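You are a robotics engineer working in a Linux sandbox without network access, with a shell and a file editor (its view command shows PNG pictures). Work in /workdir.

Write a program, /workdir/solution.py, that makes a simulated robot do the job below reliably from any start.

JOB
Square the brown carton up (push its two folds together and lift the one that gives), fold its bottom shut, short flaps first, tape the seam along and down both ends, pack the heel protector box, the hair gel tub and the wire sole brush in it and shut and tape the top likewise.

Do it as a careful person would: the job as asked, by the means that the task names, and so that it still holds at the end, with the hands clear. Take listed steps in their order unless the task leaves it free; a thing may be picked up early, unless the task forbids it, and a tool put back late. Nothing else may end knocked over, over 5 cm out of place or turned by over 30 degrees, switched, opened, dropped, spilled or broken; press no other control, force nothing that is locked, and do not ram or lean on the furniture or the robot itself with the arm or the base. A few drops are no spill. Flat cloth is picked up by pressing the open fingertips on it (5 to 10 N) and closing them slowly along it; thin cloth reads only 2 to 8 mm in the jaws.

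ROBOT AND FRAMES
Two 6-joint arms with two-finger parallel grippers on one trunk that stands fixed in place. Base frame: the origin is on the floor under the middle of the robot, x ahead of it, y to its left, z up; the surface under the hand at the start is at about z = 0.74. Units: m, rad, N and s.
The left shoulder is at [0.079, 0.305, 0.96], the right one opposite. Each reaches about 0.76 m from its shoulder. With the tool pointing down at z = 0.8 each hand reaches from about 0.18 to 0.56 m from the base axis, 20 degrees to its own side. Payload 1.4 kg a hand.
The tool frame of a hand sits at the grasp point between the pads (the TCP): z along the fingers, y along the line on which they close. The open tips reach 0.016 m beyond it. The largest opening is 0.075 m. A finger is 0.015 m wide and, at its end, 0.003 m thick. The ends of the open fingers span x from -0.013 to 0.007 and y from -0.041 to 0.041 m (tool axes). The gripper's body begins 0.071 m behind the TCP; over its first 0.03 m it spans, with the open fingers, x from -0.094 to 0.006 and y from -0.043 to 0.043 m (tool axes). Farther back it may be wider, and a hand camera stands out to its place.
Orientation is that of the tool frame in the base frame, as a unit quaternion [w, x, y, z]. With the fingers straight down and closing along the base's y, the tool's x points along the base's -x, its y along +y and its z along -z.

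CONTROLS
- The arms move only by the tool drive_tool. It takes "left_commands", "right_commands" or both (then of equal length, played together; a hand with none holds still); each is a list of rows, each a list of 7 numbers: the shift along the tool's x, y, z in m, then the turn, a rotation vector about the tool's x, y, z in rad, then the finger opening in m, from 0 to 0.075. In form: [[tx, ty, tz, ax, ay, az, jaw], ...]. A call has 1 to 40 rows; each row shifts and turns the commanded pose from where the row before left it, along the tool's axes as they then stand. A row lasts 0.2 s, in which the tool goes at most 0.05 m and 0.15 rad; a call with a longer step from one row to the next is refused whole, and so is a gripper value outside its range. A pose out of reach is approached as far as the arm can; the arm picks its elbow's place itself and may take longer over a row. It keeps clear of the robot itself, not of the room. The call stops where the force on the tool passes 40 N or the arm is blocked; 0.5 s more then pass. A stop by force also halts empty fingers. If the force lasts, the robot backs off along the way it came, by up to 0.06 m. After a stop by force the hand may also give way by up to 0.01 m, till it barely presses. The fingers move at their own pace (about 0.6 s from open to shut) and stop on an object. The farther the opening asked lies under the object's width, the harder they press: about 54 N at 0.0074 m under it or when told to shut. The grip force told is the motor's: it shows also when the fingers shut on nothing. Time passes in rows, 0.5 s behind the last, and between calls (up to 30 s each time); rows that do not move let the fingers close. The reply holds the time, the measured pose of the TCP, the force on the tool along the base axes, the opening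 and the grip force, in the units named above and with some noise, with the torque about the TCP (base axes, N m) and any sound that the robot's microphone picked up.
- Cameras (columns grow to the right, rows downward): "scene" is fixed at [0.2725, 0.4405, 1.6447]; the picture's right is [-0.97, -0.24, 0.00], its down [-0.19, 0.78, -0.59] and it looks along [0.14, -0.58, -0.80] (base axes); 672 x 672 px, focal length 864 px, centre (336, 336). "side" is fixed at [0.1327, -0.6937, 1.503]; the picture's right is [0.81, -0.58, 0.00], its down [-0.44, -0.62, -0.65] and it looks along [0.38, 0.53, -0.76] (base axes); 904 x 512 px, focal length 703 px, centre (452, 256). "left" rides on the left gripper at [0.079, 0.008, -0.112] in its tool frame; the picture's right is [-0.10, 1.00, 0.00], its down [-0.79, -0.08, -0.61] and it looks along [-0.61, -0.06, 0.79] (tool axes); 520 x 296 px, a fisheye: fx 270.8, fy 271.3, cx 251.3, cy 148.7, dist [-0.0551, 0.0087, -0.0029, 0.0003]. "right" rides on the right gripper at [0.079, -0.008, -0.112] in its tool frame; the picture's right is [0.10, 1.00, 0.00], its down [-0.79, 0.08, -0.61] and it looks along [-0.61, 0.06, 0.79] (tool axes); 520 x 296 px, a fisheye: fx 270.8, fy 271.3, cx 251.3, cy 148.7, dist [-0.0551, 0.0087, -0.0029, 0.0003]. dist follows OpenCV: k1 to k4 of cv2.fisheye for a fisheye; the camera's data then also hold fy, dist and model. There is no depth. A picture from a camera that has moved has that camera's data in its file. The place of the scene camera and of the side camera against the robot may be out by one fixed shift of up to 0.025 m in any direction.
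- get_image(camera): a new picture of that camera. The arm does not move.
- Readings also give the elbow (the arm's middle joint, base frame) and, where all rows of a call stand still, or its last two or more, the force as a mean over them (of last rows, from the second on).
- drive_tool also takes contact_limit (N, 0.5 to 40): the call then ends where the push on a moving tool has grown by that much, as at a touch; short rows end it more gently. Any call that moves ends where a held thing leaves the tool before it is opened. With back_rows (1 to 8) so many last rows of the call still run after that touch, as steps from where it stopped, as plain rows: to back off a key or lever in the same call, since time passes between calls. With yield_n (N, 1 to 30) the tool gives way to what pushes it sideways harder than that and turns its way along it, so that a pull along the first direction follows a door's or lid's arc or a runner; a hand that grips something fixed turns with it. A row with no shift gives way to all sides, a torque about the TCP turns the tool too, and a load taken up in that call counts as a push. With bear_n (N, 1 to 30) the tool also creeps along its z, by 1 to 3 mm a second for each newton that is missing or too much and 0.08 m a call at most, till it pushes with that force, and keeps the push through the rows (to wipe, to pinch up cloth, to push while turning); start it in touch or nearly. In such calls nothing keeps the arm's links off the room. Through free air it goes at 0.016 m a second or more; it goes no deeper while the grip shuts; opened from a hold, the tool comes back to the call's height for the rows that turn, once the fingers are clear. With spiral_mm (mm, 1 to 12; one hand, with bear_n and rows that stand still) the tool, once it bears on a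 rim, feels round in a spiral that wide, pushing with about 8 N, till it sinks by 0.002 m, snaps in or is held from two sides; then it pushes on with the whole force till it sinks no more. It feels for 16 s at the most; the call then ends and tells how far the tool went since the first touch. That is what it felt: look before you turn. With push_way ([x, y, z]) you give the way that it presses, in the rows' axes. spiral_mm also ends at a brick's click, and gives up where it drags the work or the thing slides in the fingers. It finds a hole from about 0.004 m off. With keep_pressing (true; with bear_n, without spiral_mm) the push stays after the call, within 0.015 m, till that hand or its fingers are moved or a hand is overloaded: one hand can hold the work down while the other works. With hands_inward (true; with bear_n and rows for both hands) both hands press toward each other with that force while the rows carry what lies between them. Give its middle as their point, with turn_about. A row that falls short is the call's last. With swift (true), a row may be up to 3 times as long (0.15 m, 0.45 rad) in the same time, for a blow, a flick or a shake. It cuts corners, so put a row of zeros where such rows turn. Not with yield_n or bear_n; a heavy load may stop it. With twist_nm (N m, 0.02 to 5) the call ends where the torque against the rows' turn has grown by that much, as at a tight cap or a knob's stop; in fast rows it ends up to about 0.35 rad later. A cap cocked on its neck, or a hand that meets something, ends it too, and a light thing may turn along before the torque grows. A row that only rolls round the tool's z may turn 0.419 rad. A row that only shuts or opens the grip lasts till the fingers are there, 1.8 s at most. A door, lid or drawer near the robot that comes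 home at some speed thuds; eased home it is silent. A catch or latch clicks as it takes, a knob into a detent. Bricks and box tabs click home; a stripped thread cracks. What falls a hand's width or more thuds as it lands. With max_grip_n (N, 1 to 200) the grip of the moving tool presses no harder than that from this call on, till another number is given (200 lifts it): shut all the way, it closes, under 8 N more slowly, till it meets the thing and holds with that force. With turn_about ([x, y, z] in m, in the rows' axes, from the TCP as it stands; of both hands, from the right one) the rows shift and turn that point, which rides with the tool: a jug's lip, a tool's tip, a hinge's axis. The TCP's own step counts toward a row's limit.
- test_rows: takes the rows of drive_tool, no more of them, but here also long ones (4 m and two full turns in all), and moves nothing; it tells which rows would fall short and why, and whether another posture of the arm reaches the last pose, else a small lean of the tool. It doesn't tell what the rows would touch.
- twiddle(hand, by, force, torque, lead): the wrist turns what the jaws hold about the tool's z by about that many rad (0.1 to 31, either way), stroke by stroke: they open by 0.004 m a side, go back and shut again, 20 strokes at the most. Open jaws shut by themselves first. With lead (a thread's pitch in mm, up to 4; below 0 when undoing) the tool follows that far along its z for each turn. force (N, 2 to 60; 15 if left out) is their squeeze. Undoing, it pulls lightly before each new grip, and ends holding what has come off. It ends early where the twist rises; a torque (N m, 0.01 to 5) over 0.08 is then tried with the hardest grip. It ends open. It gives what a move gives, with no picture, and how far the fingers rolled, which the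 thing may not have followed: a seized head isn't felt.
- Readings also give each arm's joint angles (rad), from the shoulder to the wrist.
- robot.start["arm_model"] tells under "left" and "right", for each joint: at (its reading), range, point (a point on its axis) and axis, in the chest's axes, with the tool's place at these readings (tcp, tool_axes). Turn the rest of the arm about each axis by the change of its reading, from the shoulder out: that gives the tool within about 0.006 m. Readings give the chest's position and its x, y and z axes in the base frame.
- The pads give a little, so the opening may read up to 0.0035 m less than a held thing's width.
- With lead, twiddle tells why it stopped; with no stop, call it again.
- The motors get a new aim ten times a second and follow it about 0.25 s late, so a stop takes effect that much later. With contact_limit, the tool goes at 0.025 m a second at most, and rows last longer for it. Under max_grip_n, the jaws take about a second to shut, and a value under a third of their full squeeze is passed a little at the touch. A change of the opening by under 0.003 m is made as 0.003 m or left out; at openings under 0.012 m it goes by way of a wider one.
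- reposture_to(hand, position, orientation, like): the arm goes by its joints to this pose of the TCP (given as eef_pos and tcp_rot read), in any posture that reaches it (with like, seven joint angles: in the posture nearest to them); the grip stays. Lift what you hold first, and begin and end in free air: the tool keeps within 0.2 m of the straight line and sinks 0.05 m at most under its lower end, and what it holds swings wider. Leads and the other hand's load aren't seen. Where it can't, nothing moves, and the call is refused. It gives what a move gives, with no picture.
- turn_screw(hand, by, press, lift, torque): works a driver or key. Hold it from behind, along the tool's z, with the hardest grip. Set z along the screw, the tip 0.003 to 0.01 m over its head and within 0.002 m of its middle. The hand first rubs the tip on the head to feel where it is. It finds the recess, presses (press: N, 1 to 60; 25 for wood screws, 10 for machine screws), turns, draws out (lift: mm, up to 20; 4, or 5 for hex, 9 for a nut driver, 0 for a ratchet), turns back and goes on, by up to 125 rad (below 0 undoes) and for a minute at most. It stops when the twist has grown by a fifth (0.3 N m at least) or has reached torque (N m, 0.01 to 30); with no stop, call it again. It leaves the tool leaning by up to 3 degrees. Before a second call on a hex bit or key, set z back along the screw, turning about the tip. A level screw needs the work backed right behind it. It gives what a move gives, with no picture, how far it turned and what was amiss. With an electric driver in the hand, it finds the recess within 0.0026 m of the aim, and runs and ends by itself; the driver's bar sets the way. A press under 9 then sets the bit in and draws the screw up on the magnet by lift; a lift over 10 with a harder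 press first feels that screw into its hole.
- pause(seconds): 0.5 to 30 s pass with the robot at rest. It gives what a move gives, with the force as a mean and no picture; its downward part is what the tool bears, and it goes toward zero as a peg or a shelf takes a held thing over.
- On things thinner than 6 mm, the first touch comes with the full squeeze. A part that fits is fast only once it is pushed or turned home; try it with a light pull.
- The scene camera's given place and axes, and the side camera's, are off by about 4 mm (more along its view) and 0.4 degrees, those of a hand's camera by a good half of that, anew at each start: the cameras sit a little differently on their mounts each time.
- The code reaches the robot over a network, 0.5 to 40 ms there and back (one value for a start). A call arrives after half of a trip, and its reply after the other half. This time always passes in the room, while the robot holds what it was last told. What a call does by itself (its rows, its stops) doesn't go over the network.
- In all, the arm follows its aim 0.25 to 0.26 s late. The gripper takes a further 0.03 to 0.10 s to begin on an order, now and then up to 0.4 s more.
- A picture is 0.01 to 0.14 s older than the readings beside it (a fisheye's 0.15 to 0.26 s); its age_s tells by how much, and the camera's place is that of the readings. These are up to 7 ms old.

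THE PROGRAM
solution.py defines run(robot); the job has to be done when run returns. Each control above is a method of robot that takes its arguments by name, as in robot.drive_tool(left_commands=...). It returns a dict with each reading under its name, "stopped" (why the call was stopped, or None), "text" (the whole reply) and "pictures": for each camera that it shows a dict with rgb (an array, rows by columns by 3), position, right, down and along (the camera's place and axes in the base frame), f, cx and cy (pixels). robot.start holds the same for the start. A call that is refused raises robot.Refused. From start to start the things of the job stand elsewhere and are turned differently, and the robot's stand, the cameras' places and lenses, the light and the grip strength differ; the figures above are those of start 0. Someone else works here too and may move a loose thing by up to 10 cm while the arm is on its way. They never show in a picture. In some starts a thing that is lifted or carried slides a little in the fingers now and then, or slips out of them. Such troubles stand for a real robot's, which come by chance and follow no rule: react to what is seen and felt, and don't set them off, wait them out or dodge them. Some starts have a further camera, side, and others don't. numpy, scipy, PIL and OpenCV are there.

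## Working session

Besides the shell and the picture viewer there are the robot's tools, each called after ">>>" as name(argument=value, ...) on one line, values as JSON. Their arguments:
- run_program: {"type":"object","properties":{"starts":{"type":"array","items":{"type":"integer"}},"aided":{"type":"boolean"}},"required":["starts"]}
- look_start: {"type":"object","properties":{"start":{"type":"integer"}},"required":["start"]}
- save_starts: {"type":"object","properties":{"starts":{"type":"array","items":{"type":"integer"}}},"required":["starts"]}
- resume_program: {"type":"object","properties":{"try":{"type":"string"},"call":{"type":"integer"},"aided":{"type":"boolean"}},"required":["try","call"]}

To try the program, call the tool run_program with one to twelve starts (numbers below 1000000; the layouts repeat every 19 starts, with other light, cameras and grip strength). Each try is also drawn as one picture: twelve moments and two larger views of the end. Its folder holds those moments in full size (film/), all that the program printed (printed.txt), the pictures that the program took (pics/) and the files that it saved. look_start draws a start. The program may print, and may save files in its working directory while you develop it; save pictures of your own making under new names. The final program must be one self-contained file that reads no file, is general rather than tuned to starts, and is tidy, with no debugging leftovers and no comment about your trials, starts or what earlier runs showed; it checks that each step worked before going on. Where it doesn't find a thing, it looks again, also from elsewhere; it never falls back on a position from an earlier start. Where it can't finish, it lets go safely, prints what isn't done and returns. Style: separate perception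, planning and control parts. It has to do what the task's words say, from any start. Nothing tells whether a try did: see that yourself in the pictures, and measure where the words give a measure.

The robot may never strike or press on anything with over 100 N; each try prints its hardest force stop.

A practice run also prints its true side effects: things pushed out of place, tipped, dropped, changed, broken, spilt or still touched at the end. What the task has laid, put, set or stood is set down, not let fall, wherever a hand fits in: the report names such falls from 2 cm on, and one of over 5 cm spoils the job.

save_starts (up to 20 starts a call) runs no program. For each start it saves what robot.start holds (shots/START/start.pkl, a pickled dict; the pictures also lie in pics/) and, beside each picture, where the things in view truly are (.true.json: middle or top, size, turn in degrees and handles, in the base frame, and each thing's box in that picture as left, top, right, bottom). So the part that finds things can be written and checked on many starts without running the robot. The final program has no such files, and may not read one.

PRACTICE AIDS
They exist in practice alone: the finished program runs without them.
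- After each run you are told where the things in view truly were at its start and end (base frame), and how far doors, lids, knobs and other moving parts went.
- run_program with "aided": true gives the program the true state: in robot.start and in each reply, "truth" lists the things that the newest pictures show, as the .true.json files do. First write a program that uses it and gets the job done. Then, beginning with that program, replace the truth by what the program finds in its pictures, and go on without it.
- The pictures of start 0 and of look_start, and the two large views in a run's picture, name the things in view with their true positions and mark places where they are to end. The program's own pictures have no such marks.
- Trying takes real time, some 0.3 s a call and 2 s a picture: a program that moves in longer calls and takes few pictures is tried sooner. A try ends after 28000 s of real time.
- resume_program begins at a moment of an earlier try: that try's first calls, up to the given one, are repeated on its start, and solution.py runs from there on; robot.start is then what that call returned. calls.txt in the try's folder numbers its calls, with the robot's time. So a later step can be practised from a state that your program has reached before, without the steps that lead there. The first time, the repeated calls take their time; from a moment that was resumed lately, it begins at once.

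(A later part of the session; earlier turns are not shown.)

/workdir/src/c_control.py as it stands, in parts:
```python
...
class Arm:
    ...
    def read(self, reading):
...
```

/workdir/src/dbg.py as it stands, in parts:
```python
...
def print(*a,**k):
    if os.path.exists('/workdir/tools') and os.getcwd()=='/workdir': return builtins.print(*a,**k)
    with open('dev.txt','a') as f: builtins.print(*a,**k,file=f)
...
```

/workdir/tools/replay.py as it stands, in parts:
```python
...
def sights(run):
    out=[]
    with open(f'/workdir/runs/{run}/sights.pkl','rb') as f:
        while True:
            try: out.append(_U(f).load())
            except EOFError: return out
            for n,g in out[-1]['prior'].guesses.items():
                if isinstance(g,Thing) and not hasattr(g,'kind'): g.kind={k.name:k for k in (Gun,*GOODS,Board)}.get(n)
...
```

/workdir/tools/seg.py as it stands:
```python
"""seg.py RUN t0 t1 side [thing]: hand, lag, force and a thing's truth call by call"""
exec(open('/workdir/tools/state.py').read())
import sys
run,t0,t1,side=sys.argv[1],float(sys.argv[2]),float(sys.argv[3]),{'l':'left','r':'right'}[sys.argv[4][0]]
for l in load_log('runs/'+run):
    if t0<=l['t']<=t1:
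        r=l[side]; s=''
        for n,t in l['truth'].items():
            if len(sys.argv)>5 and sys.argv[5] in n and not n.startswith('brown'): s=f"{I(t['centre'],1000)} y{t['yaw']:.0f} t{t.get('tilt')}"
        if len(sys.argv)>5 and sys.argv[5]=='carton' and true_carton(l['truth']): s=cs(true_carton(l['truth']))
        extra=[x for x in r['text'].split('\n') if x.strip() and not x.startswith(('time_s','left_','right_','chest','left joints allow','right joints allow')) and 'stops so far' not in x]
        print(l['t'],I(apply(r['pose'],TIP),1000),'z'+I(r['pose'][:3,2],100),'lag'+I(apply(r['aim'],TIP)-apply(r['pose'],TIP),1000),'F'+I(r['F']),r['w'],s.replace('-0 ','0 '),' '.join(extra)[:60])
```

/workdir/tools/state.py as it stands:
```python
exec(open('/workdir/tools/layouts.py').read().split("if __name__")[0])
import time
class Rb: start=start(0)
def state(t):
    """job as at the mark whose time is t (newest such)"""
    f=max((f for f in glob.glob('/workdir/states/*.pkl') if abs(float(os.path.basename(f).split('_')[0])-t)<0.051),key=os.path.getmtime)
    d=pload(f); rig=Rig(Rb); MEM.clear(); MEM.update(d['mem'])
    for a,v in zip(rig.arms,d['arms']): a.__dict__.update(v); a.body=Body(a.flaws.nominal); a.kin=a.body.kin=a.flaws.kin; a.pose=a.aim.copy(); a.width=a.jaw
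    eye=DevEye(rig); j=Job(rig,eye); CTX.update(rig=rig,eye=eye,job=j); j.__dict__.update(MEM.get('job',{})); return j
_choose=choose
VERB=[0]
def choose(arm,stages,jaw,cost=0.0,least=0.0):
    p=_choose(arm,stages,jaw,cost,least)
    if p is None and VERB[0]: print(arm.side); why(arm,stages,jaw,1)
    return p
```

View /workdir/tmp/a.png

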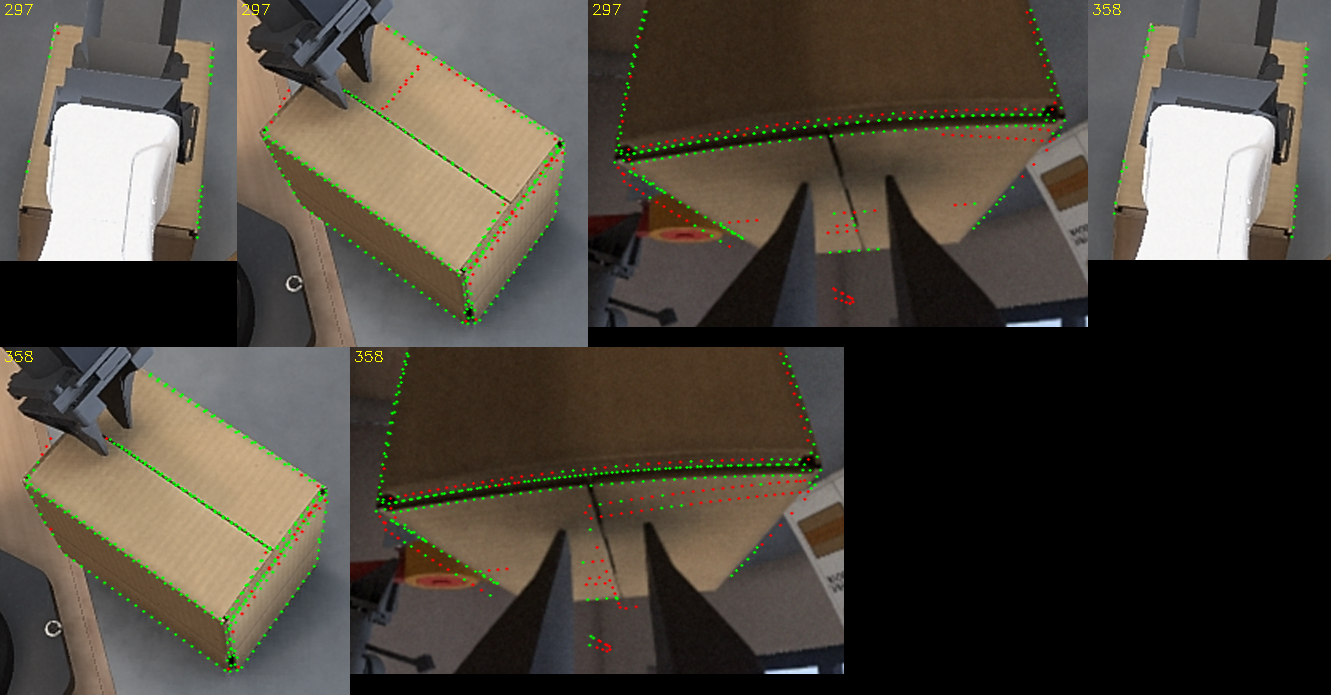

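```bash
cd /workdir && python3 tools/seg.py 118_start109 278 345 r | cut -c1-150; python3 tools/seg.py 118_start109 305 312 l | cut -c1-150; python3 - <<'EOF'
exec(open('/workdir/tools/replay.py').read().split("if __name__=='__main__':\n    L=")[0])
print([(round(d['t']),d['held']) for d in sights('118_start109') if 265<d['t']<720])
EOF
grep -n "^class Gun" -A42 src/b1_things.py
```

```text
280.1 (357 -693 750) z(24 11 -97) lag(-0 1 1) F(0 -0 1) 0.075  
281.2 (357 -692 749) z(24 10 -97) lag(0 -1 2) F(-0 -1 0) 0.0217  
282.5 (358 -691 782) z(23 10 -97) lag(-1 -1 9) F(-1 2 -4) 0.0217  
286.1 (357 -691 782) z(23 10 -97) lag(0 -1 9) F(-0 0 -4) 0.0217  
286.8 (357 -691 782) z(23 10 -97) lag(0 -1 9) F(0 -1 -5) 0.0217  
287.5 (357 -691 782) z(23 10 -97) lag(0 -1 9) F(0 0 -4) 0.0217  
290.3 (357 -691 782) z(23 10 -97) lag(-0 -1 9) F(1 -0 -5) 0.0217  
291.0 (357 -691 782) z(23 10 -97) lag(-0 -1 9) F(-0 -0 -4) 0.0217  
292.5 (357 -691 782) z(23 10 -97) lag(-0 -1 9) F(-0 -2 -4) 0.0217  
293.2 (357 -691 782) z(23 10 -97) lag(-0 -1 9) F(-0 -0 -5) 0.0217  
294.6 (357 -691 782) z(23 10 -97) lag(0 -1 9) F(0 0 -4) 0.0217  
295.4 (357 -691 782) z(23 10 -97) lag(0 -1 9) F(-0 -1 -5) 0.0217  
296.5 (357 -691 782) z(23 10 -97) lag(0 -1 9) F(1 -0 -5) 0.0217  
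297.2 (358 -691 782) z(23 10 -97) lag(-0 -1 9) F(0 -0 -4) 0.0217  
297.9 (358 -691 782) z(23 10 -97) lag(-0 -1 9) F(0 -1 -6) 0.0217  
298.7 (358 -691 782) z(23 10 -97) lag(-0 -1 9) F(-0 -1 -5) 0.0217  
300.2 (357 -691 783) z(23 10 -97) lag(0 -1 8) F(0 -1 -6) 0.0217  
309.6 (559 -335 1036) z(75 61 -27) lag(-1 2 6) F(8 -4 -3) 0.0217  
310.4 (557 -333 1040) z(75 61 -26) lag(0 0 2) F(8 -4 -3) 0.0217  
314.4 (565 -332 1039) z(83 51 -21) lag(1 -1 3) F(4 -2 -3) 0.0217  
315.6 (547 -311 1042) z(83 51 -21) lag(1 1 -0) F(8 -3 -2) 0.0217  
317.4 (543 -305 1045) z(83 52 -19) lag(1 -1 -2) F(5 -6 -4) 0.0217  
318.3 (544 -304 1052) z(84 51 -21) lag(1 -2 6) F(2 -4 -6) 0.0217  
319.0 (542 -304 1057) z(84 50 -21) lag(2 -2 1) F(3 -3 -5) 0.0217  
319.9 (541 -303 1073) z(84 50 -20) lag(2 -1 1) F(2 -4 -4) 0.0217  
320.9 (542 -303 1084) z(84 50 -21) lag(1 -1 2) F(3 -3 -6) 0.0217  
322.2 (539 -296 1104) z(82 53 -20) lag(4 -8 -3) F(-3 -0 -7) 0.0217  
323.7 (504 -260 1114) z(86 48 -17) lag(6 -4 -4) F(2 -1 -3) 0.0217  
324.4 (506 -262 1111) z(86 48 -18) lag(4 -2 -1) F(-3 0 -7) 0.0217  
326.2 (503 -255 1104) z(85 48 -20) lag(-1 1 6) F(3 -1 3) 0.0217  
327.5 (490 -242 1104) z(87 47 -18) lag(-1 4 6) F(5 -1 5) 0.0217  
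328.2 (489 -239 1104) z(86 47 -18) lag(-1 1 6) F(2 -2 5) 0.0217  
329.4 (475 -218 1104) z(86 48 -17) lag(-1 -0 6) F(1 -1 4) 0.0217  
330.5 (456 -195 1104) z(86 48 -17) lag(-1 -0 6) F(2 -2 3) 0.0217  
332.8 (455 -194 1104) z(86 48 -17) lag(-0 -0 6) F(1 -1 3) 0.0217  
335.7 (455 -194 1104) z(86 48 -17) lag(-0 -0 6) F(1 -1 4) 0.0217  
337.9 (417 -150 1104) z(88 46 -11) lag(2 -0 -4) F(-1 0 -0) 0.0217  stopped in row 6 (right hand): the arm was blocked; the comm
341.7 (381 -106 1092) z(90 44 -9) lag(0 2 -2) F(2 -1 7) 0.0217  
343.4 (348 -63 1076) z(90 43 -5) lag(0 -0 -3) F(1 1 6) 0.0217  
344.9 (319 -26 1051) z(91 42 -2) lag(-0 -1 -1) F(1 -2 7) 0.0217  
309.6 (394 -165 906) z(41 -51 -76) lag(-1 3 2) F(1 -1 8) 0.0265  
310.4 (394 -165 906) z(41 -51 -76) lag(-1 3 2) F(2 -2 9) 0.0265  
[(276, None), (279, None), (288, None), (301, None), (311, 'gun'), (346, None), (398, None), (410, None), (413, None), (419, None), (431, None), (434, None), (444, None), (456, None), (468, 'gun'), (501, None), (551, None), (561, None), (567, None), (580, None), (584, None), (596, None), (607, None), (617, 'gun'), (658, None), (703, None), (716, None), (720, None)]
199:class Gun:
200-    """The tape gun as it lies on its side: origin in its middle, x to its nose, z up. It tapes toward its -y."""
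201-
202-    name, level, fallen = "gun", TABLE + 0.029, False
203-    jaw, girth, squeeze, weight, heavy_at = 0.075, 0.022, FULL_GRIP, 3.6, vec(0.015, 0, 0)
204-    ROLLER, RADIUS = vec(0.1415, -0.0505, 0), 0.012
205-    balls = np.array([(x, -0.0177, 0, 0.015) for x in (-0.145, -0.12, -0.095, -0.07)]
206-                     + [(0.034 + 0.032 * math.cos(a), 0.008 + 0.032 * math.sin(a), 0, 0.029) for a in np.arange(8) * math.pi / 4]
207-                     + [(0.1, -0.035, 0, 0.028), (0.135, -0.045, 0, 0.026), (-0.02, -0.01, -0.007, 0.022)])
208-    parts = [Block(pose((-0.0905, -0.0177, 0)), (0.127, 0.022, 0.032), RED), Block(pose(ROLLER), (0.023, 0.023, 0.05), PLAIN, True),
209-             Block(pose((0.034, 0.008, 0)), (0.11, 0.11, 0.048), TAPE, True), Block(pose((0.034, 0.008, 0.001)), (0.076, 0.076, 0.048), RED, True),
210-             Block(pose((0.105, -0.0075, 0), rot(Z * -65 * DEG)), (0.09, 0.001, 0.048), TAPE)]
211-    hull = [Block(pose((-0.09, -0.0177, -0.007)), (0.13, 0.024, 0.044)), Block(pose((0.034, 0.008, 0)), (0.11, 0.11, 0.058)),
212-            Block(pose((0.11, -0.035, 0)), (0.09, 0.056, 0.058))]
213-    # The hand can take it in the first ways where it lies, but can tape with it only in the last.
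214-    CARRYING = np.array([pose((-0.062, -0.0177, 0), rot(X * lean * DEG) @ hand(0, pitch * DEG))
215-                         for pitch in (-16, -8, 0, 10, 20, 30) for lean in (0, -7, 7, -14, 14)])
216-    TAPING = pose([(-0.048, -0.0177, -0.002)], rot(-Y * 15 * DEG) @ hand(math.pi))
217-
218-
219-class FlippedGun(Gun):
220-    """The tape gun as it may lie after a fall, with its side plate up. It is gripped so lightly that it can swing."""
221-
222-    level, fallen, squeeze, heavy_at = TABLE + 0.026, True, 12, vec(-0.098, 0.0177, 0)
223-    parts, hull = ([part.moved(pose(R=rot(X * math.pi))) for part in these] for these in (Gun.parts, Gun.hull))
224-    parts += [Block(pose((x, y, 0.028), rot(Z * yaw * DEG)), (length, width, 0.002)) for x, y, yaw, length, width in (
225-        (0.0105, 0.0055, 0, 0.103, 0.059), (0.029, 0.0255, 5, 0.135, 0.03), (0.098, 0.016, 42, 0.108, 0.014),
226-        (0.071, 0.01, 42, 0.06, 0.04), (0.105, 0.038, 15, 0.05, 0.02))]
227-
228-
229-class Board:
230-    """What the goods lie on."""
231-
232-    name, level, fallen = "board", TABLE, False
233-    parts = hull = [Block(pose(Z * 0.004), (0.17, 0.22, 0.008), SLATE)]
234-
235-
236-class Good:
237-    """A thing to be packed: origin in the middle of its underside, x along its length.
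238-
239-    The fingertips take it at grip. In the carton they set it down at slot, with the hand leaning so far to the near side.
240-    """
241-
```

```bash
cd /workdir && wc -l src/*.py && cat src/d1_steps.py
```

```text
   193 src/a_geom.py
    80 src/b0_camera.py
   277 src/b1_things.py
   131 src/b2_sight.py
   235 src/b3_belief.py
   260 src/b4_eye.py
   157 src/b8_space.py
   681 src/b9_plans.py
   236 src/c_control.py
   224 src/d0_hands.py
   540 src/d1_steps.py
   247 src/dbg.py
  3261 total


# =============================================================================
# The job, step by step
# =============================================================================

# Where both arms can do the work: x, y and yaw.
TIPPING_PLACE, LYING_PLACE = (0.46, -0.22, -70 * DEG), (0.45, -0.27, -100 * DEG)
GAUGES = (0.005, 0.008, 0.003)  # openings of the hand that lifts the fold, as they are tried
TAPE_TINT = 0.05  # tape is at least so much redder than the card
# Where the hand can take the gun as it must for taping, and where it can lay a flipped gun down well inside the table.
GUN_PLACE, RIGHTING_PLACE = pose((0.39, -0.655, Gun.level), rot(Z * 24 * DEG)), pose((0.41, -0.58, Gun.level), rot(Z * 32 * DEG))


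def first_plan(plans, excuse):
    """The first of some tuples that ends with a path."""
    plan = next((plan for plan in plans if plan[-1]), None)
    if plan is None:
        raise OutOfReach(excuse)
    return plan


class Job(Hands):
    def __init__(self, rig, eye):
        super().__init__(rig, eye)
        self.surveyed, self.torn, self.squeezes, self.sealed, self.places, self.stowed = False, False, 0, 0, {}, set()

    @property
    def place(self):
        """Where the open end of the carton is worked on."""
        if self.sealed not in self.places:
            self.change_place()
        return self.places[self.sealed][-1]

    def change_place(self):
        tried, blocks = self.places.setdefault(self.sealed, []), self.eye.blocks(but=[good.name for good in GOODS if self.sealed])
        tried.append(shutting_place(self.left, self.right, self.sealed, blocks, tried))
        DBG('place', I(tried[-1] * (1000, 1000, 1 / DEG)))

    def survey(self):
        """Find all things. Each hand looks at the carton first, which shows how its wrist truly stands."""
        eye = self.eye
        self.park()
        eye.look((), ["carton"])
        for arm, name, beside in ((self.left, TUB.name, LOOKOUTS[1]), (self.right, "gun", LOOKOUTS[2])):
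            for target, guess in (("carton", LOOKOUTS[0]), (name, beside)):
                self.view(arm, eye.frame(target)[:3, 3] if eye.knows(target) else vec(*guess, TABLE), eye.NAMES)
        for name in eye.NAMES:
            if name != "board" and not eye.sure(name):
                self.find(name)
        self.surveyed = True

    # ----- squaring the carton up

    def slide(self, place):
        """Drag the lying carton nearer to where a place shows it."""
        rig, blocks = self.rig, self.eye.blocks()
        goal, _ = first_plan(((goal, plan_slide(*rig.arms, self.carton, goal, blocks))
                              for goal in slides_toward(self.carton, place)), "the hands cannot drag the carton on")
        paths = self.reach("carton", lambda: plan_slide(*rig.arms, self.carton, goal, self.eye.blocks()), SHUT, SHUT)
        DBG('slide to', cs(goal))
        rig.follow(part(paths, 1, 3), speed=0.06)
        self.eye.expect(goal)
        rig.follow(part(paths, 3, 6), speed=0.08)
        rig.creep(part(paths, 6, 7), most=8)
        for arm in rig.arms:
            arm.trim = np.zeros(6)
        rig.follow(part(paths, 7), speed=0.08)
        self.inspect(goal, self.right)
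        SHOW('slid')

    def squeeze(self, gauge):
        """Push the two folds together, lift the one that gives, and bend the sleeve over till it stays square."""
        left, right, rig = self.left, self.right, self.rig
        paths = self.reach("carton", lambda: plan_squeeze(left, right, self.carton, self.eye.blocks(), gauge), SHUT, gauge)
        sheet, u = self.carton, self.carton.frame[:3, 0]
        for i in range(1, 11):
            rig.follow(part(paths, i, i + 1), speed=0.06)
        if math.dist(apply(left.pose, TIP), apply(right.pose, TIP)) > math.dist(apply(left.aim, TIP), apply(right.aim, TIP)) + 0.012:
            rig.follow({arm: [arm.pose, path[0]] for arm, path in paths.items()}, speed=0.06)
            self.squeezes += 1
            raise Trouble("no fold gives")
        self.eye.expect(Carton.lying(*sheet.foot, 5 * DEG))
        for i in range(11, 15):
            rig.follow(part(paths, i, i + 1), speed=0.06)
        rig.move(right, paths[right][15])
        rig.move(left, left.aim, shifted(paths[left][0][0], Z * 0.03 - u * 0.06), speed=0.1)
        for stage in paths[right][16:-2]:
            rig.move(right, stage, speed=0.06)
        rig.grip(right, 0.02)  # the fold may have caught between the fingers
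        rig.move(right, *paths[right][-2:], speed=0.08)
        self.inspect(self.carton, right)
        SHOW('squared')

    def square_up(self):
        arms, blocks = self.rig.arms, self.eye.blocks()
        place = squaring_place(*arms, self.carton, blocks)
        if self.carton.flat and (amiss(self.carton.frame, place.frame) > 0.04 or not plan_squeeze(*arms, self.carton, blocks, 0.005)):
            self.slide(place)
        else:
            self.squeeze(GAUGES[self.squeezes % len(GAUGES)])

    # ----- moving the carton

    def carry(self, x, y, yaw):
        """Take the carton by a long flap and stand it at a place or near to that, or else push it to where that can be done."""
        rig, blocks = self.rig, self.eye.blocks()
        if not self.carton.upright:
            self.eye.expect(self.carton.on_near_wall())
        goals = [self.carton.standing(x + ahead, y + aside, yaw + turn * DEG)
                 for turn in (0, -12, 12, -25) for ahead, aside in ((0, 0), (0.03, 0), (0, -0.03))]
        arm, goal = next(((arm, goal) for goal in goals for arm in rig.arms
                          if plan_carry(arm, self.carton, goal.frame, blocks, self.waiting(arm))), (None, None))
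        if arm is None:
            if self.carton.upright:
                return self.nudge(goals[0])
            return (self.slide if self.carton.taped else self.nudge)(Carton.lying(*LYING_PLACE))
        DBG('carry', arm.side, cs(goal), arm.note)
        self.park(rig.other(arm))
        path = self.reach("carton", lambda: {arm: plan_carry(arm, self.carton, goal.frame, blocks, self.waiting(arm))}, PINCH_JAW)[arm]
        rig.move(arm, *path[1:3], speed=0.06)
        self.pinch(arm)
        rig.move(arm, path[3], speed=0.08, spin=0.4)
        self.eye.expect(goal)
        rig.settle(arm, 1)
        rig.move(arm, *path[4:-2], speed=0.1, spin=0.5)
        rig.settle(arm)
        rig.move(arm, path[-2], speed=0.05)
        rig.grip(arm, 0.03)
        rig.move(arm, path[-1], speed=0.08)
        self.inspect(goal, arm)
        SHOW('carried')

    def nudge(self, goal):
        """Push the carton nearer to where a goal shows it."""
        rig, blocks = self.rig, self.eye.blocks()
        arm, push, _ = first_plan(((arm, push, plan_nudge(arm, self.carton, *push, blocks, self.waiting(arm)))
                                   for push in pushes_toward(self.carton, goal.frame) for arm in rig.arms), "no hand can push the carton on")
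        DBG('nudge', arm.side, push, cs(pushed(self.carton, *push)))
        self.park(rig.other(arm))
        path = self.reach("carton", lambda: {arm: plan_nudge(arm, self.carton, *push, blocks, self.waiting(arm))}, SHUT)[arm]
        rig.move(arm, *path[1:], speed=0.05)
        self.inspect(pushed(self.carton, *push), arm)
        SHOW('nudged')

    def in_place(self, step):
        """Do a step at the open end of the standing carton, or else bring the carton to where that can be done."""
        if not self.carton.upright:
            return self.carry(*self.place)
        self.eye.expect(self.carton.facing(self.place[2]))
        try:
            step()
        except OutOfReach as trouble:
            WHERE(trouble)
            self.let_go()
            if amiss(self.carton.frame, self.carton.standing(*self.place).frame) < 0.012:
                print("The carton has to stand elsewhere:", trouble)
                self.change_place()
            if self.carton.flaps[1].max() < 25 * DEG:
                self.carry(*self.place)
            else:
                self.nudge(self.carton.standing(*self.place))

    def tip_over(self):
        """Lay the carton, which stands with its taped end up, on its far side, or else push it to where that can be done."""
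        rig, blocks = self.rig, self.eye.blocks()
        goals = [self.carton.moved(Carton.lying(x, y, yaw * DEG).flipped().frame)
                 for yaw in (-100, -90) for x in (0.44, 0.42) for y in (-0.22, -0.26)]
        goal = next((goal for goal in goals if plan_clasp(*rig.arms, self.carton, goal.frame, blocks)), None)
        if goal is None:
            return self.nudge(self.carton.standing(*TIPPING_PLACE))
        self.park(self.left)
        DBG('clasp', cs(goal), self.left.note, self.right.note)
        paths = self.reach("carton", lambda: plan_clasp(*rig.arms, self.carton, goal.frame, blocks), OPEN, OPEN)
        rig.follow(part(paths, 1, 3), speed=0.08)
        for i in range(3, 13):
            rig.follow(part(paths, i, i + 1), speed=0.06, spin=0.4)
        self.eye.expect(goal)
        rig.follow(part(paths, 13), speed=0.06)
        self.inspect(goal, self.right)
        SHOW('tipped')

    def turn_over(self):
        taped_end_first = self.carton if 1 in self.carton.taped else self.carton.flipped()
        if taped_end_first.frame[2, 2] > 0.7:
            self.eye.expect(taped_end_first.facing(TIPPING_PLACE[2]))
            return self.tip_over()
        self.eye.expect(taped_end_first.flipped())
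        if not self.carton.upright:
            self.carry(*self.place)

    # ----- the flaps

    def work_in(self, arm, path, steady):
        """Fold a short flap along a path while the other hand keeps to its stage.

        Where the flap's corner jams on a long flap the hand eases off, and the sleeve then slips square.
        """
        rig = self.rig
        for before, stage in zip(path, path[1:]):
            way = unit(stage[0][:3, 3] - before[0][:3, 3])
            for _ in range(5):
                stopped = rig.creep({arm: [stage], rig.other(arm): [steady]}, most=13, tries=3, near=0.009)
                if not stopped and arm.lag @ way < 0.013:
                    break
                SHOW('jam')
                arm.trim = np.zeros(6)
                rig.move(arm, shifted(arm.aim, -arm.lag - unit(arm.lag + 1e-6 * Z) * 0.006), speed=0.08)
            else:
                raise Trouble("a short flap jams")

    def brace(self):
        """Bring the sleeve to its place with both hands and leave it square in the right one. Returns the rest of that hand's path."""
        left, right, rig, goal = self.left, self.right, self.rig, self.carton.standing(*self.place)
        paths = self.reach("carton", lambda: plan_roomy_brace(left, right, self.carton, goal.frame, self.eye.blocks()), PINCH_JAW, 0.03)
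        rig.follow(part(paths, 1, 3), speed=0.06)
        self.pinch(left, right)
        SHOW('both')
        rig.follow(part(paths, 3, 4), speed=0.06, spin=0.4)
        rig.creep(part(paths, 4, 5), most=5, near=0.003, tries=2)
        SHOW('sheared')
        rig.creep(part(paths, 5, 6), most=5, near=0.003, tries=2)
        SHOW('square')
        rig.follow(part(paths, 6, 9), speed=0.06, spin=0.4)
        SHOW('turned')
        rig.grip(left, PINCH_JAW)
        left.trim = np.zeros(6)
        rig.move(left, paths[left][9], speed=0.1)
        self.glance(goal.sheared(goal.frame, 3 * DEG).folded({RIGHT: BRACING}))
        SHOW('braced')
        return paths[right][8:]

    def crease_left_flap(self):
        """Bend the left flap so far over that it stays down, while the right hand keeps the sleeve square."""
        left, right, rig = self.left, self.right, self.rig
        brace = self.brace()
        crease = plan_crease(left, self.carton, LEFT, self.eye.blocks(), *(right.claim([stage], 0.004) for stage in brace[:2]))
        self.approach({left: crease}, CREASE_JAW)
        rig.move(left, crease[1], speed=0.1)
        self.work_in(left, crease[1:8], brace[0])
        right.trim = np.zeros(6)
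        rig.move(right, brace[1], speed=0.08, spin=0.5)
        rig.creep({left: crease[8:10]}, most=12, near=0.008)
        rig.grip(left, 0.023)
        SHOW('pinched %.4f' % left.width)
        rig.grip(left, 0.052)
        left.trim = np.zeros(6)
        rig.move(left, crease[10], speed=0.15)
        rig.move(right, brace[2], speed=0.08, spin=0.5)
        rig.grip(right, 0.03)
        rig.move(right, brace[3], speed=0.08)
        self.inspect(self.carton.folded({LEFT: 85 * DEG, RIGHT: 15 * DEG}), left)
        SHOW('creased')

    def take_long_flap(self, side):
        left, rig = self.left, self.rig
        self.park(self.right)
        roll = self.reach("carton", lambda: {left: plan_roll(left, self.carton, side, self.eye.blocks())}, 0.036)[left]
        rig.move(left, roll[1], speed=0.08)
        self.pinch(left)
        rig.move(left, roll[2], spin=0.5)
        return roll

    def roll_long_flap(self, side, roll):
        left, rig = self.left, self.rig
        left.trim = np.zeros(6)
        self.eye.expect(self.carton.folded({side: SPRUNG}))
        rig.move(left, *roll[3:8], roll[7], roll[7], *roll[8:10], speed=0.1, spin=0.5)
        rig.grip(left, 0.016)
        rig.move(left, roll[10], speed=0.08)

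    def fold_right_flap(self):
        """Fold the right flap in and keep it down with the near flap."""
        left, right, rig = self.left, self.right, self.rig
        roll = self.take_long_flap(NEAR)
        self.glance(self.carton.folded({NEAR: 0}))
        tuck = plan_tuck(right, self.carton, self.eye.blocks(), left.claim(), left.claim(roll[3:], 0.016))
        self.approach({right: tuck}, SHUT)
        rig.move(right, tuck[1], speed=0.1)
        self.work_in(right, tuck[1:9], roll[2])
        self.eye.expect(self.carton.folded({RIGHT: 85 * DEG}))
        self.roll_long_flap(NEAR, roll)
        right.trim = np.zeros(6)
        rig.move(right, tuck[-1], speed=0.12)
        self.inspect(self.carton, left)
        SHOW('trapped')

    def fold_long_flap(self, side):
        self.roll_long_flap(side, self.take_long_flap(side))
        self.inspect(self.carton, self.left)
        SHOW('rolled')

    def shut(self):
        """Do what is next at the open end of the standing carton."""
        for name in filter(self.eye.packed, [good.name for good in GOODS]):
            self.eye.forget(name)
        if 1 in self.carton.taped and self.tape_is_on() and not self.torn:
            self.sealed += 1
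            return
        angles = self.carton.flaps[1] / DEG
        if angles[LEFT] < 70 and angles[NEAR] < 20:
            self.crease_left_flap()
        elif angles[RIGHT] < 62:
            self.fold_right_flap()
        elif min(angles[NEAR], angles[FAR]) < 29:
            self.fold_long_flap(NEAR if angles[NEAR] < 29 else FAR)
        else:
            self.tape()

    # ----- the tape

    def room_for_gun(self):
        return around(self.eye.blocks(but=("gun",)), self.carton, claim=self.waiting(self.right))

    def plan_gun(self, grips, goal=None):
        frame = self.eye.frame("gun")
        return plan_transfer(self.right, grips, frame, frame if goal is None else goal, self.room_for_gun(), OPEN, 15 * np.abs(grips[:, 2, 1]))

    def gun_at(self, place):
        return self.eye.knows("gun") and self.eye.kind("gun") is Gun and amiss(self.eye.frame("gun"), place) < 0.04

    def move_gun(self, goal):
        if not self.eye.knows("gun") or self.eye.lost("gun"):
            self.find("gun")
        if self.eye.kind("gun") is FlippedGun:
            return self.right_gun()
        self.put(self.right, self.take(self.right, Gun, lambda: self.plan_gun(Gun.CARRYING, goal))[3:])

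    def right_gun(self):
        """Lay the flipped gun on its side plate again."""
        right, rig = self.right, self.rig

        def plan(goal):
            return plan_righting(right, self.eye.frame("gun"), goal, self.room_for_gun())

        goal, _ = first_plan(((goal, plan(goal)) for goal in (self.homes["gun"], RIGHTING_PLACE)), "the hand cannot turn the gun over")
        path = self.take(right, FlippedGun, partial(plan, goal))
        rig.move(right, *path[3:-4], speed=0.08)
        rig.grip(right, SHUT, max_grip_n=FULL_GRIP)
        self.loads[right] = Load(Gun, hanging_hold(right.pose, self.loads[right].hold), path[-4:-1])
        self.bear(right)
        self.approach({right: path[-1:]}, None)
        rig.move(right, path[-2], speed=0.06)
        rig.grip(right, SHUT, max_grip_n=FlippedGun.squeeze)
        self.put(right)
        self.find("gun")

    def clamp(self):
        """Hold both long flaps down with the left hand. Flaps that tape holds already do not push back, so it has to press them."""
        left, rig, taped = self.left, self.rig, 1 in self.carton.taped
        path = self.reach("carton", lambda: {left: plan_clamp(left, self.carton, self.eye.blocks())}, OPEN)[left]
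        for stage, (_, jaw) in zip(path[1:], CLAMPING[1:]):
            rig.creep({left: [stage]}, most=22, jaws={left: [OPEN if taped else jaw]}, near=0.004, tries=2, strain=LIGHT_STRAIN)
        firmly = (path[-1][0], -Z * (12 if taped else 4))
        rig.move(left, firmly, firmly, firmly, firmly if taped else path[-1], strain=LIGHT_STRAIN)
        self.glance(self.carton.folded(dict.fromkeys(range(4), 90 * DEG)))
        SHOW('clamp')
        if not self.carton.shut:
            raise Trouble("the long flaps are not held down")

    def plan_steady(self, least):
        path = plan_taping(self.carton, self.loads[self.right].hold, OVER[-1:] + DOWN + CUTTING[:-1])
        return plan_steady(self.left, self.carton.with_tape(), self.eye.blocks(), self.right.claim(path, Gun.girth), least)

    def draw_gun(self, moments):
        """Lead the roller through some moments, and correct the hold by where the last of them was felt."""
        right, load = self.right, self.bear(self.right)
        right.point = apply(load.hold, Gun.ROLLER)
        for stage in plan_taping(self.carton, load.hold, moments):
            self.rig.creep({right: [stage]}, most=10, tries=2, speed=0.05)
        if right.push.any():
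            way = unit(right.push)
            short = way * (way @ (apply(right.aim, right.point) - apply(right.pose, right.point)))
            DBG('felt', I(short, 1000))
            load.hold = inverse(right.pose) @ shifted(right.pose @ load.hold, short)

    def cut_tape(self):
        """Tip the gun till its blade is heard to cut."""
        right, load = self.right, self.bear(self.right)
        right.point = apply(load.hold, Gun.ROLLER)
        for stage in plan_taping(self.carton, load.hold, CUTTING):
            if self.rig.sounds[-1:] != ["snap"]:
                self.rig.creep({right: [stage]}, tries=1, speed=0.05)
        if self.rig.sounds[-1:] != ["snap"]:
            raise Trouble("the tape is not cut")

    def tape(self):
        """Run the gun up one end, along the seam and down the other end. The left hand holds the carton at both ends."""
        left, right, rig = self.left, self.right, self.rig
        if not self.eye.knows("gun") or self.eye.lost("gun") or self.eye.kind("gun") is not Gun or not self.plan_gun(Gun.TAPING):
            return self.move_gun(GUN_PLACE)
        if not can_tape(right, self.carton, inverse(Gun.TAPING[0])) or not plan_clamp(left, self.carton, self.eye.blocks()):
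            raise OutOfReach("the carton cannot be taped where it stands")
        self.take(right, Gun, lambda: self.plan_gun(Gun.TAPING))
        if not self.plan_steady(0.008):
            raise OutOfReach("the left hand has no room beside the gun")
        self.clamp()
        self.approach({right: plan_taping(self.carton, self.bear(right).hold, STICKING)}, None)
        self.bear(right, look=True)
        self.torn = True
        self.draw_gun(STICKING)
        rig.sounds = []
        self.draw_gun(UP_AND_ON)
        left.trim, u = np.zeros(6), self.carton.frame[:3, 0]
        rig.move(left, shifted(left.pose, Z * 0.03 - u * 0.03), shifted(left.pose, Z * 0.06 - u * 0.1), speed=0.1)
        self.park(left)
        self.draw_gun(ALONG)
        self.glance(self.carton.with_tape())
        self.draw_gun(OVER)
        steady = self.approach({left: self.plan_steady(-0.004)}, SHUT)[left]
        rig.creep({left: steady[1:]}, tries=2)
        self.draw_gun(DOWN[:-1])
        self.torn = "snap" in rig.sounds
        self.draw_gun(DOWN[-1:])
        self.cut_tape()
        right.trim = left.trim = np.zeros(6)
        rig.move(right, shifted(right.aim, -u * 0.03), speed=0.06)
        rig.move(left, steady[0], speed=0.1)
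        self.park(left)
        self.put(right)
        SHOW('taped')

    def tape_is_on(self):
        """Whether the tape is seen to lie along the seam and down both ends."""
        self.inspect(self.carton, self.right)
        tints = [self.eye.tint(frame) for frame in self.carton.way_of_tape()]
        if any(tint < TAPE_TINT for tint in tints[:3] if tint is not None):
            DBG('tints', tints)
            self.inspect(self.carton.without_tape(), self.left)
            return False
        for leg, arm in zip((-2, -1), self.rig.arms):
            frame = self.carton.way_of_tape()[leg]
            if (tints[leg] or 0) < TAPE_TINT:
                self.view(arm, frame[:3, 3], wall=frame[:3, 2])
                tints[leg] = self.eye.tint(self.carton.way_of_tape()[leg])
        DBG('tints', [t and round(float(t), 2) for t in tints])
        return all(tint >= TAPE_TINT for tint in tints if tint is not None)

    # ----- the goods

    def packed(self, name):
        return self.eye.packed(name) and (name in self.stowed or self.eye.seen(name))

    def plan_fetch(self, good):
        space = around(self.eye.blocks(but=(good.name, "board")), self.carton, claim=self.waiting(self.right), floors=[self.eye.board])
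        return plan_fetch(self.right, good, self.eye.frame(good.name), space)

    def relay(self, good):
        """Put a good down where the right hand can take it as it has to, or else draw it to where that can be done."""
        eye = self.eye

        def plan(giver):
            return plan_relay(giver, self.right, good, eye.frame(good.name), eye.board, eye.blocks(but=(good.name, "board")), self.carton)

        arm = next(filter(plan, self.rig.arms), None)
        if arm is None:
            return self.rake(good)
        self.put(arm, self.take(arm, good, partial(plan, arm))[3:])
        DBG('relayed', good.name, I(eye.frame(good.name)[:3, 3], 1000))

    def rake(self, good):
        eye, rig = self.eye, self.rig

        def plan(arm):
            return plan_rake(arm, good, eye.frame(good.name), eye.blocks(but=(good.name, "board")), eye.board, self.carton)

        arm, _ = first_plan(((arm, plan(arm)) for arm in rig.arms), "no hand reaches the " + good.name)
        self.park(rig.other(arm))
        path = self.reach(good.name, lambda: {arm: plan(arm)}, RAKING_JAW)[arm]
        rig.move(arm, path[1], speed=0.06)
        rig.settle(arm)
        rig.move(arm, *path[2:], speed=0.04)
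        eye.set_down(good, shifted(eye.frame(good.name), unit(path[2][0][:3, 3] - path[1][0][:3, 3]) * 0.05))
        self.find(good.name, arm)
        DBG('raked', good.name, I(eye.frame(good.name)[:3, 3], 1000), yaw_of(eye.frame(good.name)) / DEG)

    def find_good(self, name):
        """Look for a good on the table and, if it was last by the carton and is not clearly seen, for a glimpse of it in there."""
        by_carton = math.dist(self.eye.whereabouts(name)[:2], self.carton.frame[:2, 3]) < 0.17
        if not self.search(name) and by_carton:
            self.view(self.right, self.carton.frame[:3, 3])
            if self.eye.glimpse(name):
                self.stowed.add(name)

    def stow(self, good):
        """Lower the good in the right hand to its slot in the carton, till it is borne."""
        right, rig = self.right, self.rig
        stow = self.reach("carton", lambda: {right: plan_stow(right, self.carton, good)}, None)[right]
        self.bear(right, look=True)
        rig.creep({right: stow[1:4]}, most=6, tries=2, near=0.003)
        for stage in stow[4:]:
            rig.move(right, stage, speed=0.05)
            if right.lag[2] < -0.007 or "leant" in rig.reply["text"]:
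                rig.move(right, shifted(right.aim, -Z * min(0, right.lag[2] + 0.002)))
                break
        DBG('release', I(apply(inverse(self.carton.frame), apply(right.pose, TIP)), 1000), I(right.lag, 1000))
        self.release(right, right.width + 0.014)
        self.stowed.add(good.name)
        rig.move(right, *stow[3::-1], speed=0.08)
        right.trim = np.zeros(6)

    def pack(self, name):
        if not self.eye.knows(name) or self.eye.lost(name) or self.eye.packed(name):
            return self.find_good(name)
        good = self.eye.kind(name)
        if not plan_stow(self.right, self.carton, good):
            raise OutOfReach("the hand does not get into the carton")
        if not self.plan_fetch(good):
            return self.relay(good)
        self.take(self.right, good, lambda: self.plan_fetch(good))
        self.stow(good)
        self.inspect(self.carton, self.right)
        GOOD(good)

    # ----- the whole

    def tasks(self):
        """Each part of the job: its words, the test of whether it is done, the step that brings it on, and how often at most."""
        yield "finding the things", lambda: self.surveyed, self.survey, 2
        yield "laying the tape gun ready", partial(self.gun_at, GUN_PLACE), partial(self.move_gun, GUN_PLACE), 4
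        yield "squaring the carton up", lambda: abs(self.carton.skew) < 25 * DEG, self.square_up, 12
        yield "shutting and taping the bottom", lambda: self.sealed == 1, partial(self.in_place, self.shut), 16
        yield "turning the carton over", lambda: -1 in self.carton.taped and self.carton.frame[2, 2] > 0.7, self.turn_over, 12
        for good in GOODS:
            yield "packing the " + good.name, partial(self.packed, good.name), partial(self.in_place, partial(self.pack, good.name)), 10
        yield "shutting and taping the top", lambda: self.sealed == 2, partial(self.in_place, self.shut), 16
        yield "putting the tape gun back", lambda: self.gun_at(self.homes["gun"]), lambda: self.move_gun(self.homes["gun"]), 3

    def do(self):
        """Work through the job and leave the hands clear. Returns the words of the parts that are not done."""
        left_over = list(self.tasks())
        del left_over[:SKIP()]
        while left_over and self.achieve(*left_over[0][1:]):
            print("Done:", left_over.pop(0)[0])
            PASSED()
        try:
            self.let_go()
        except Exception as trouble:
            print("The hands could not be parked:", trouble)
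        return [task[0] for task in left_over]
```

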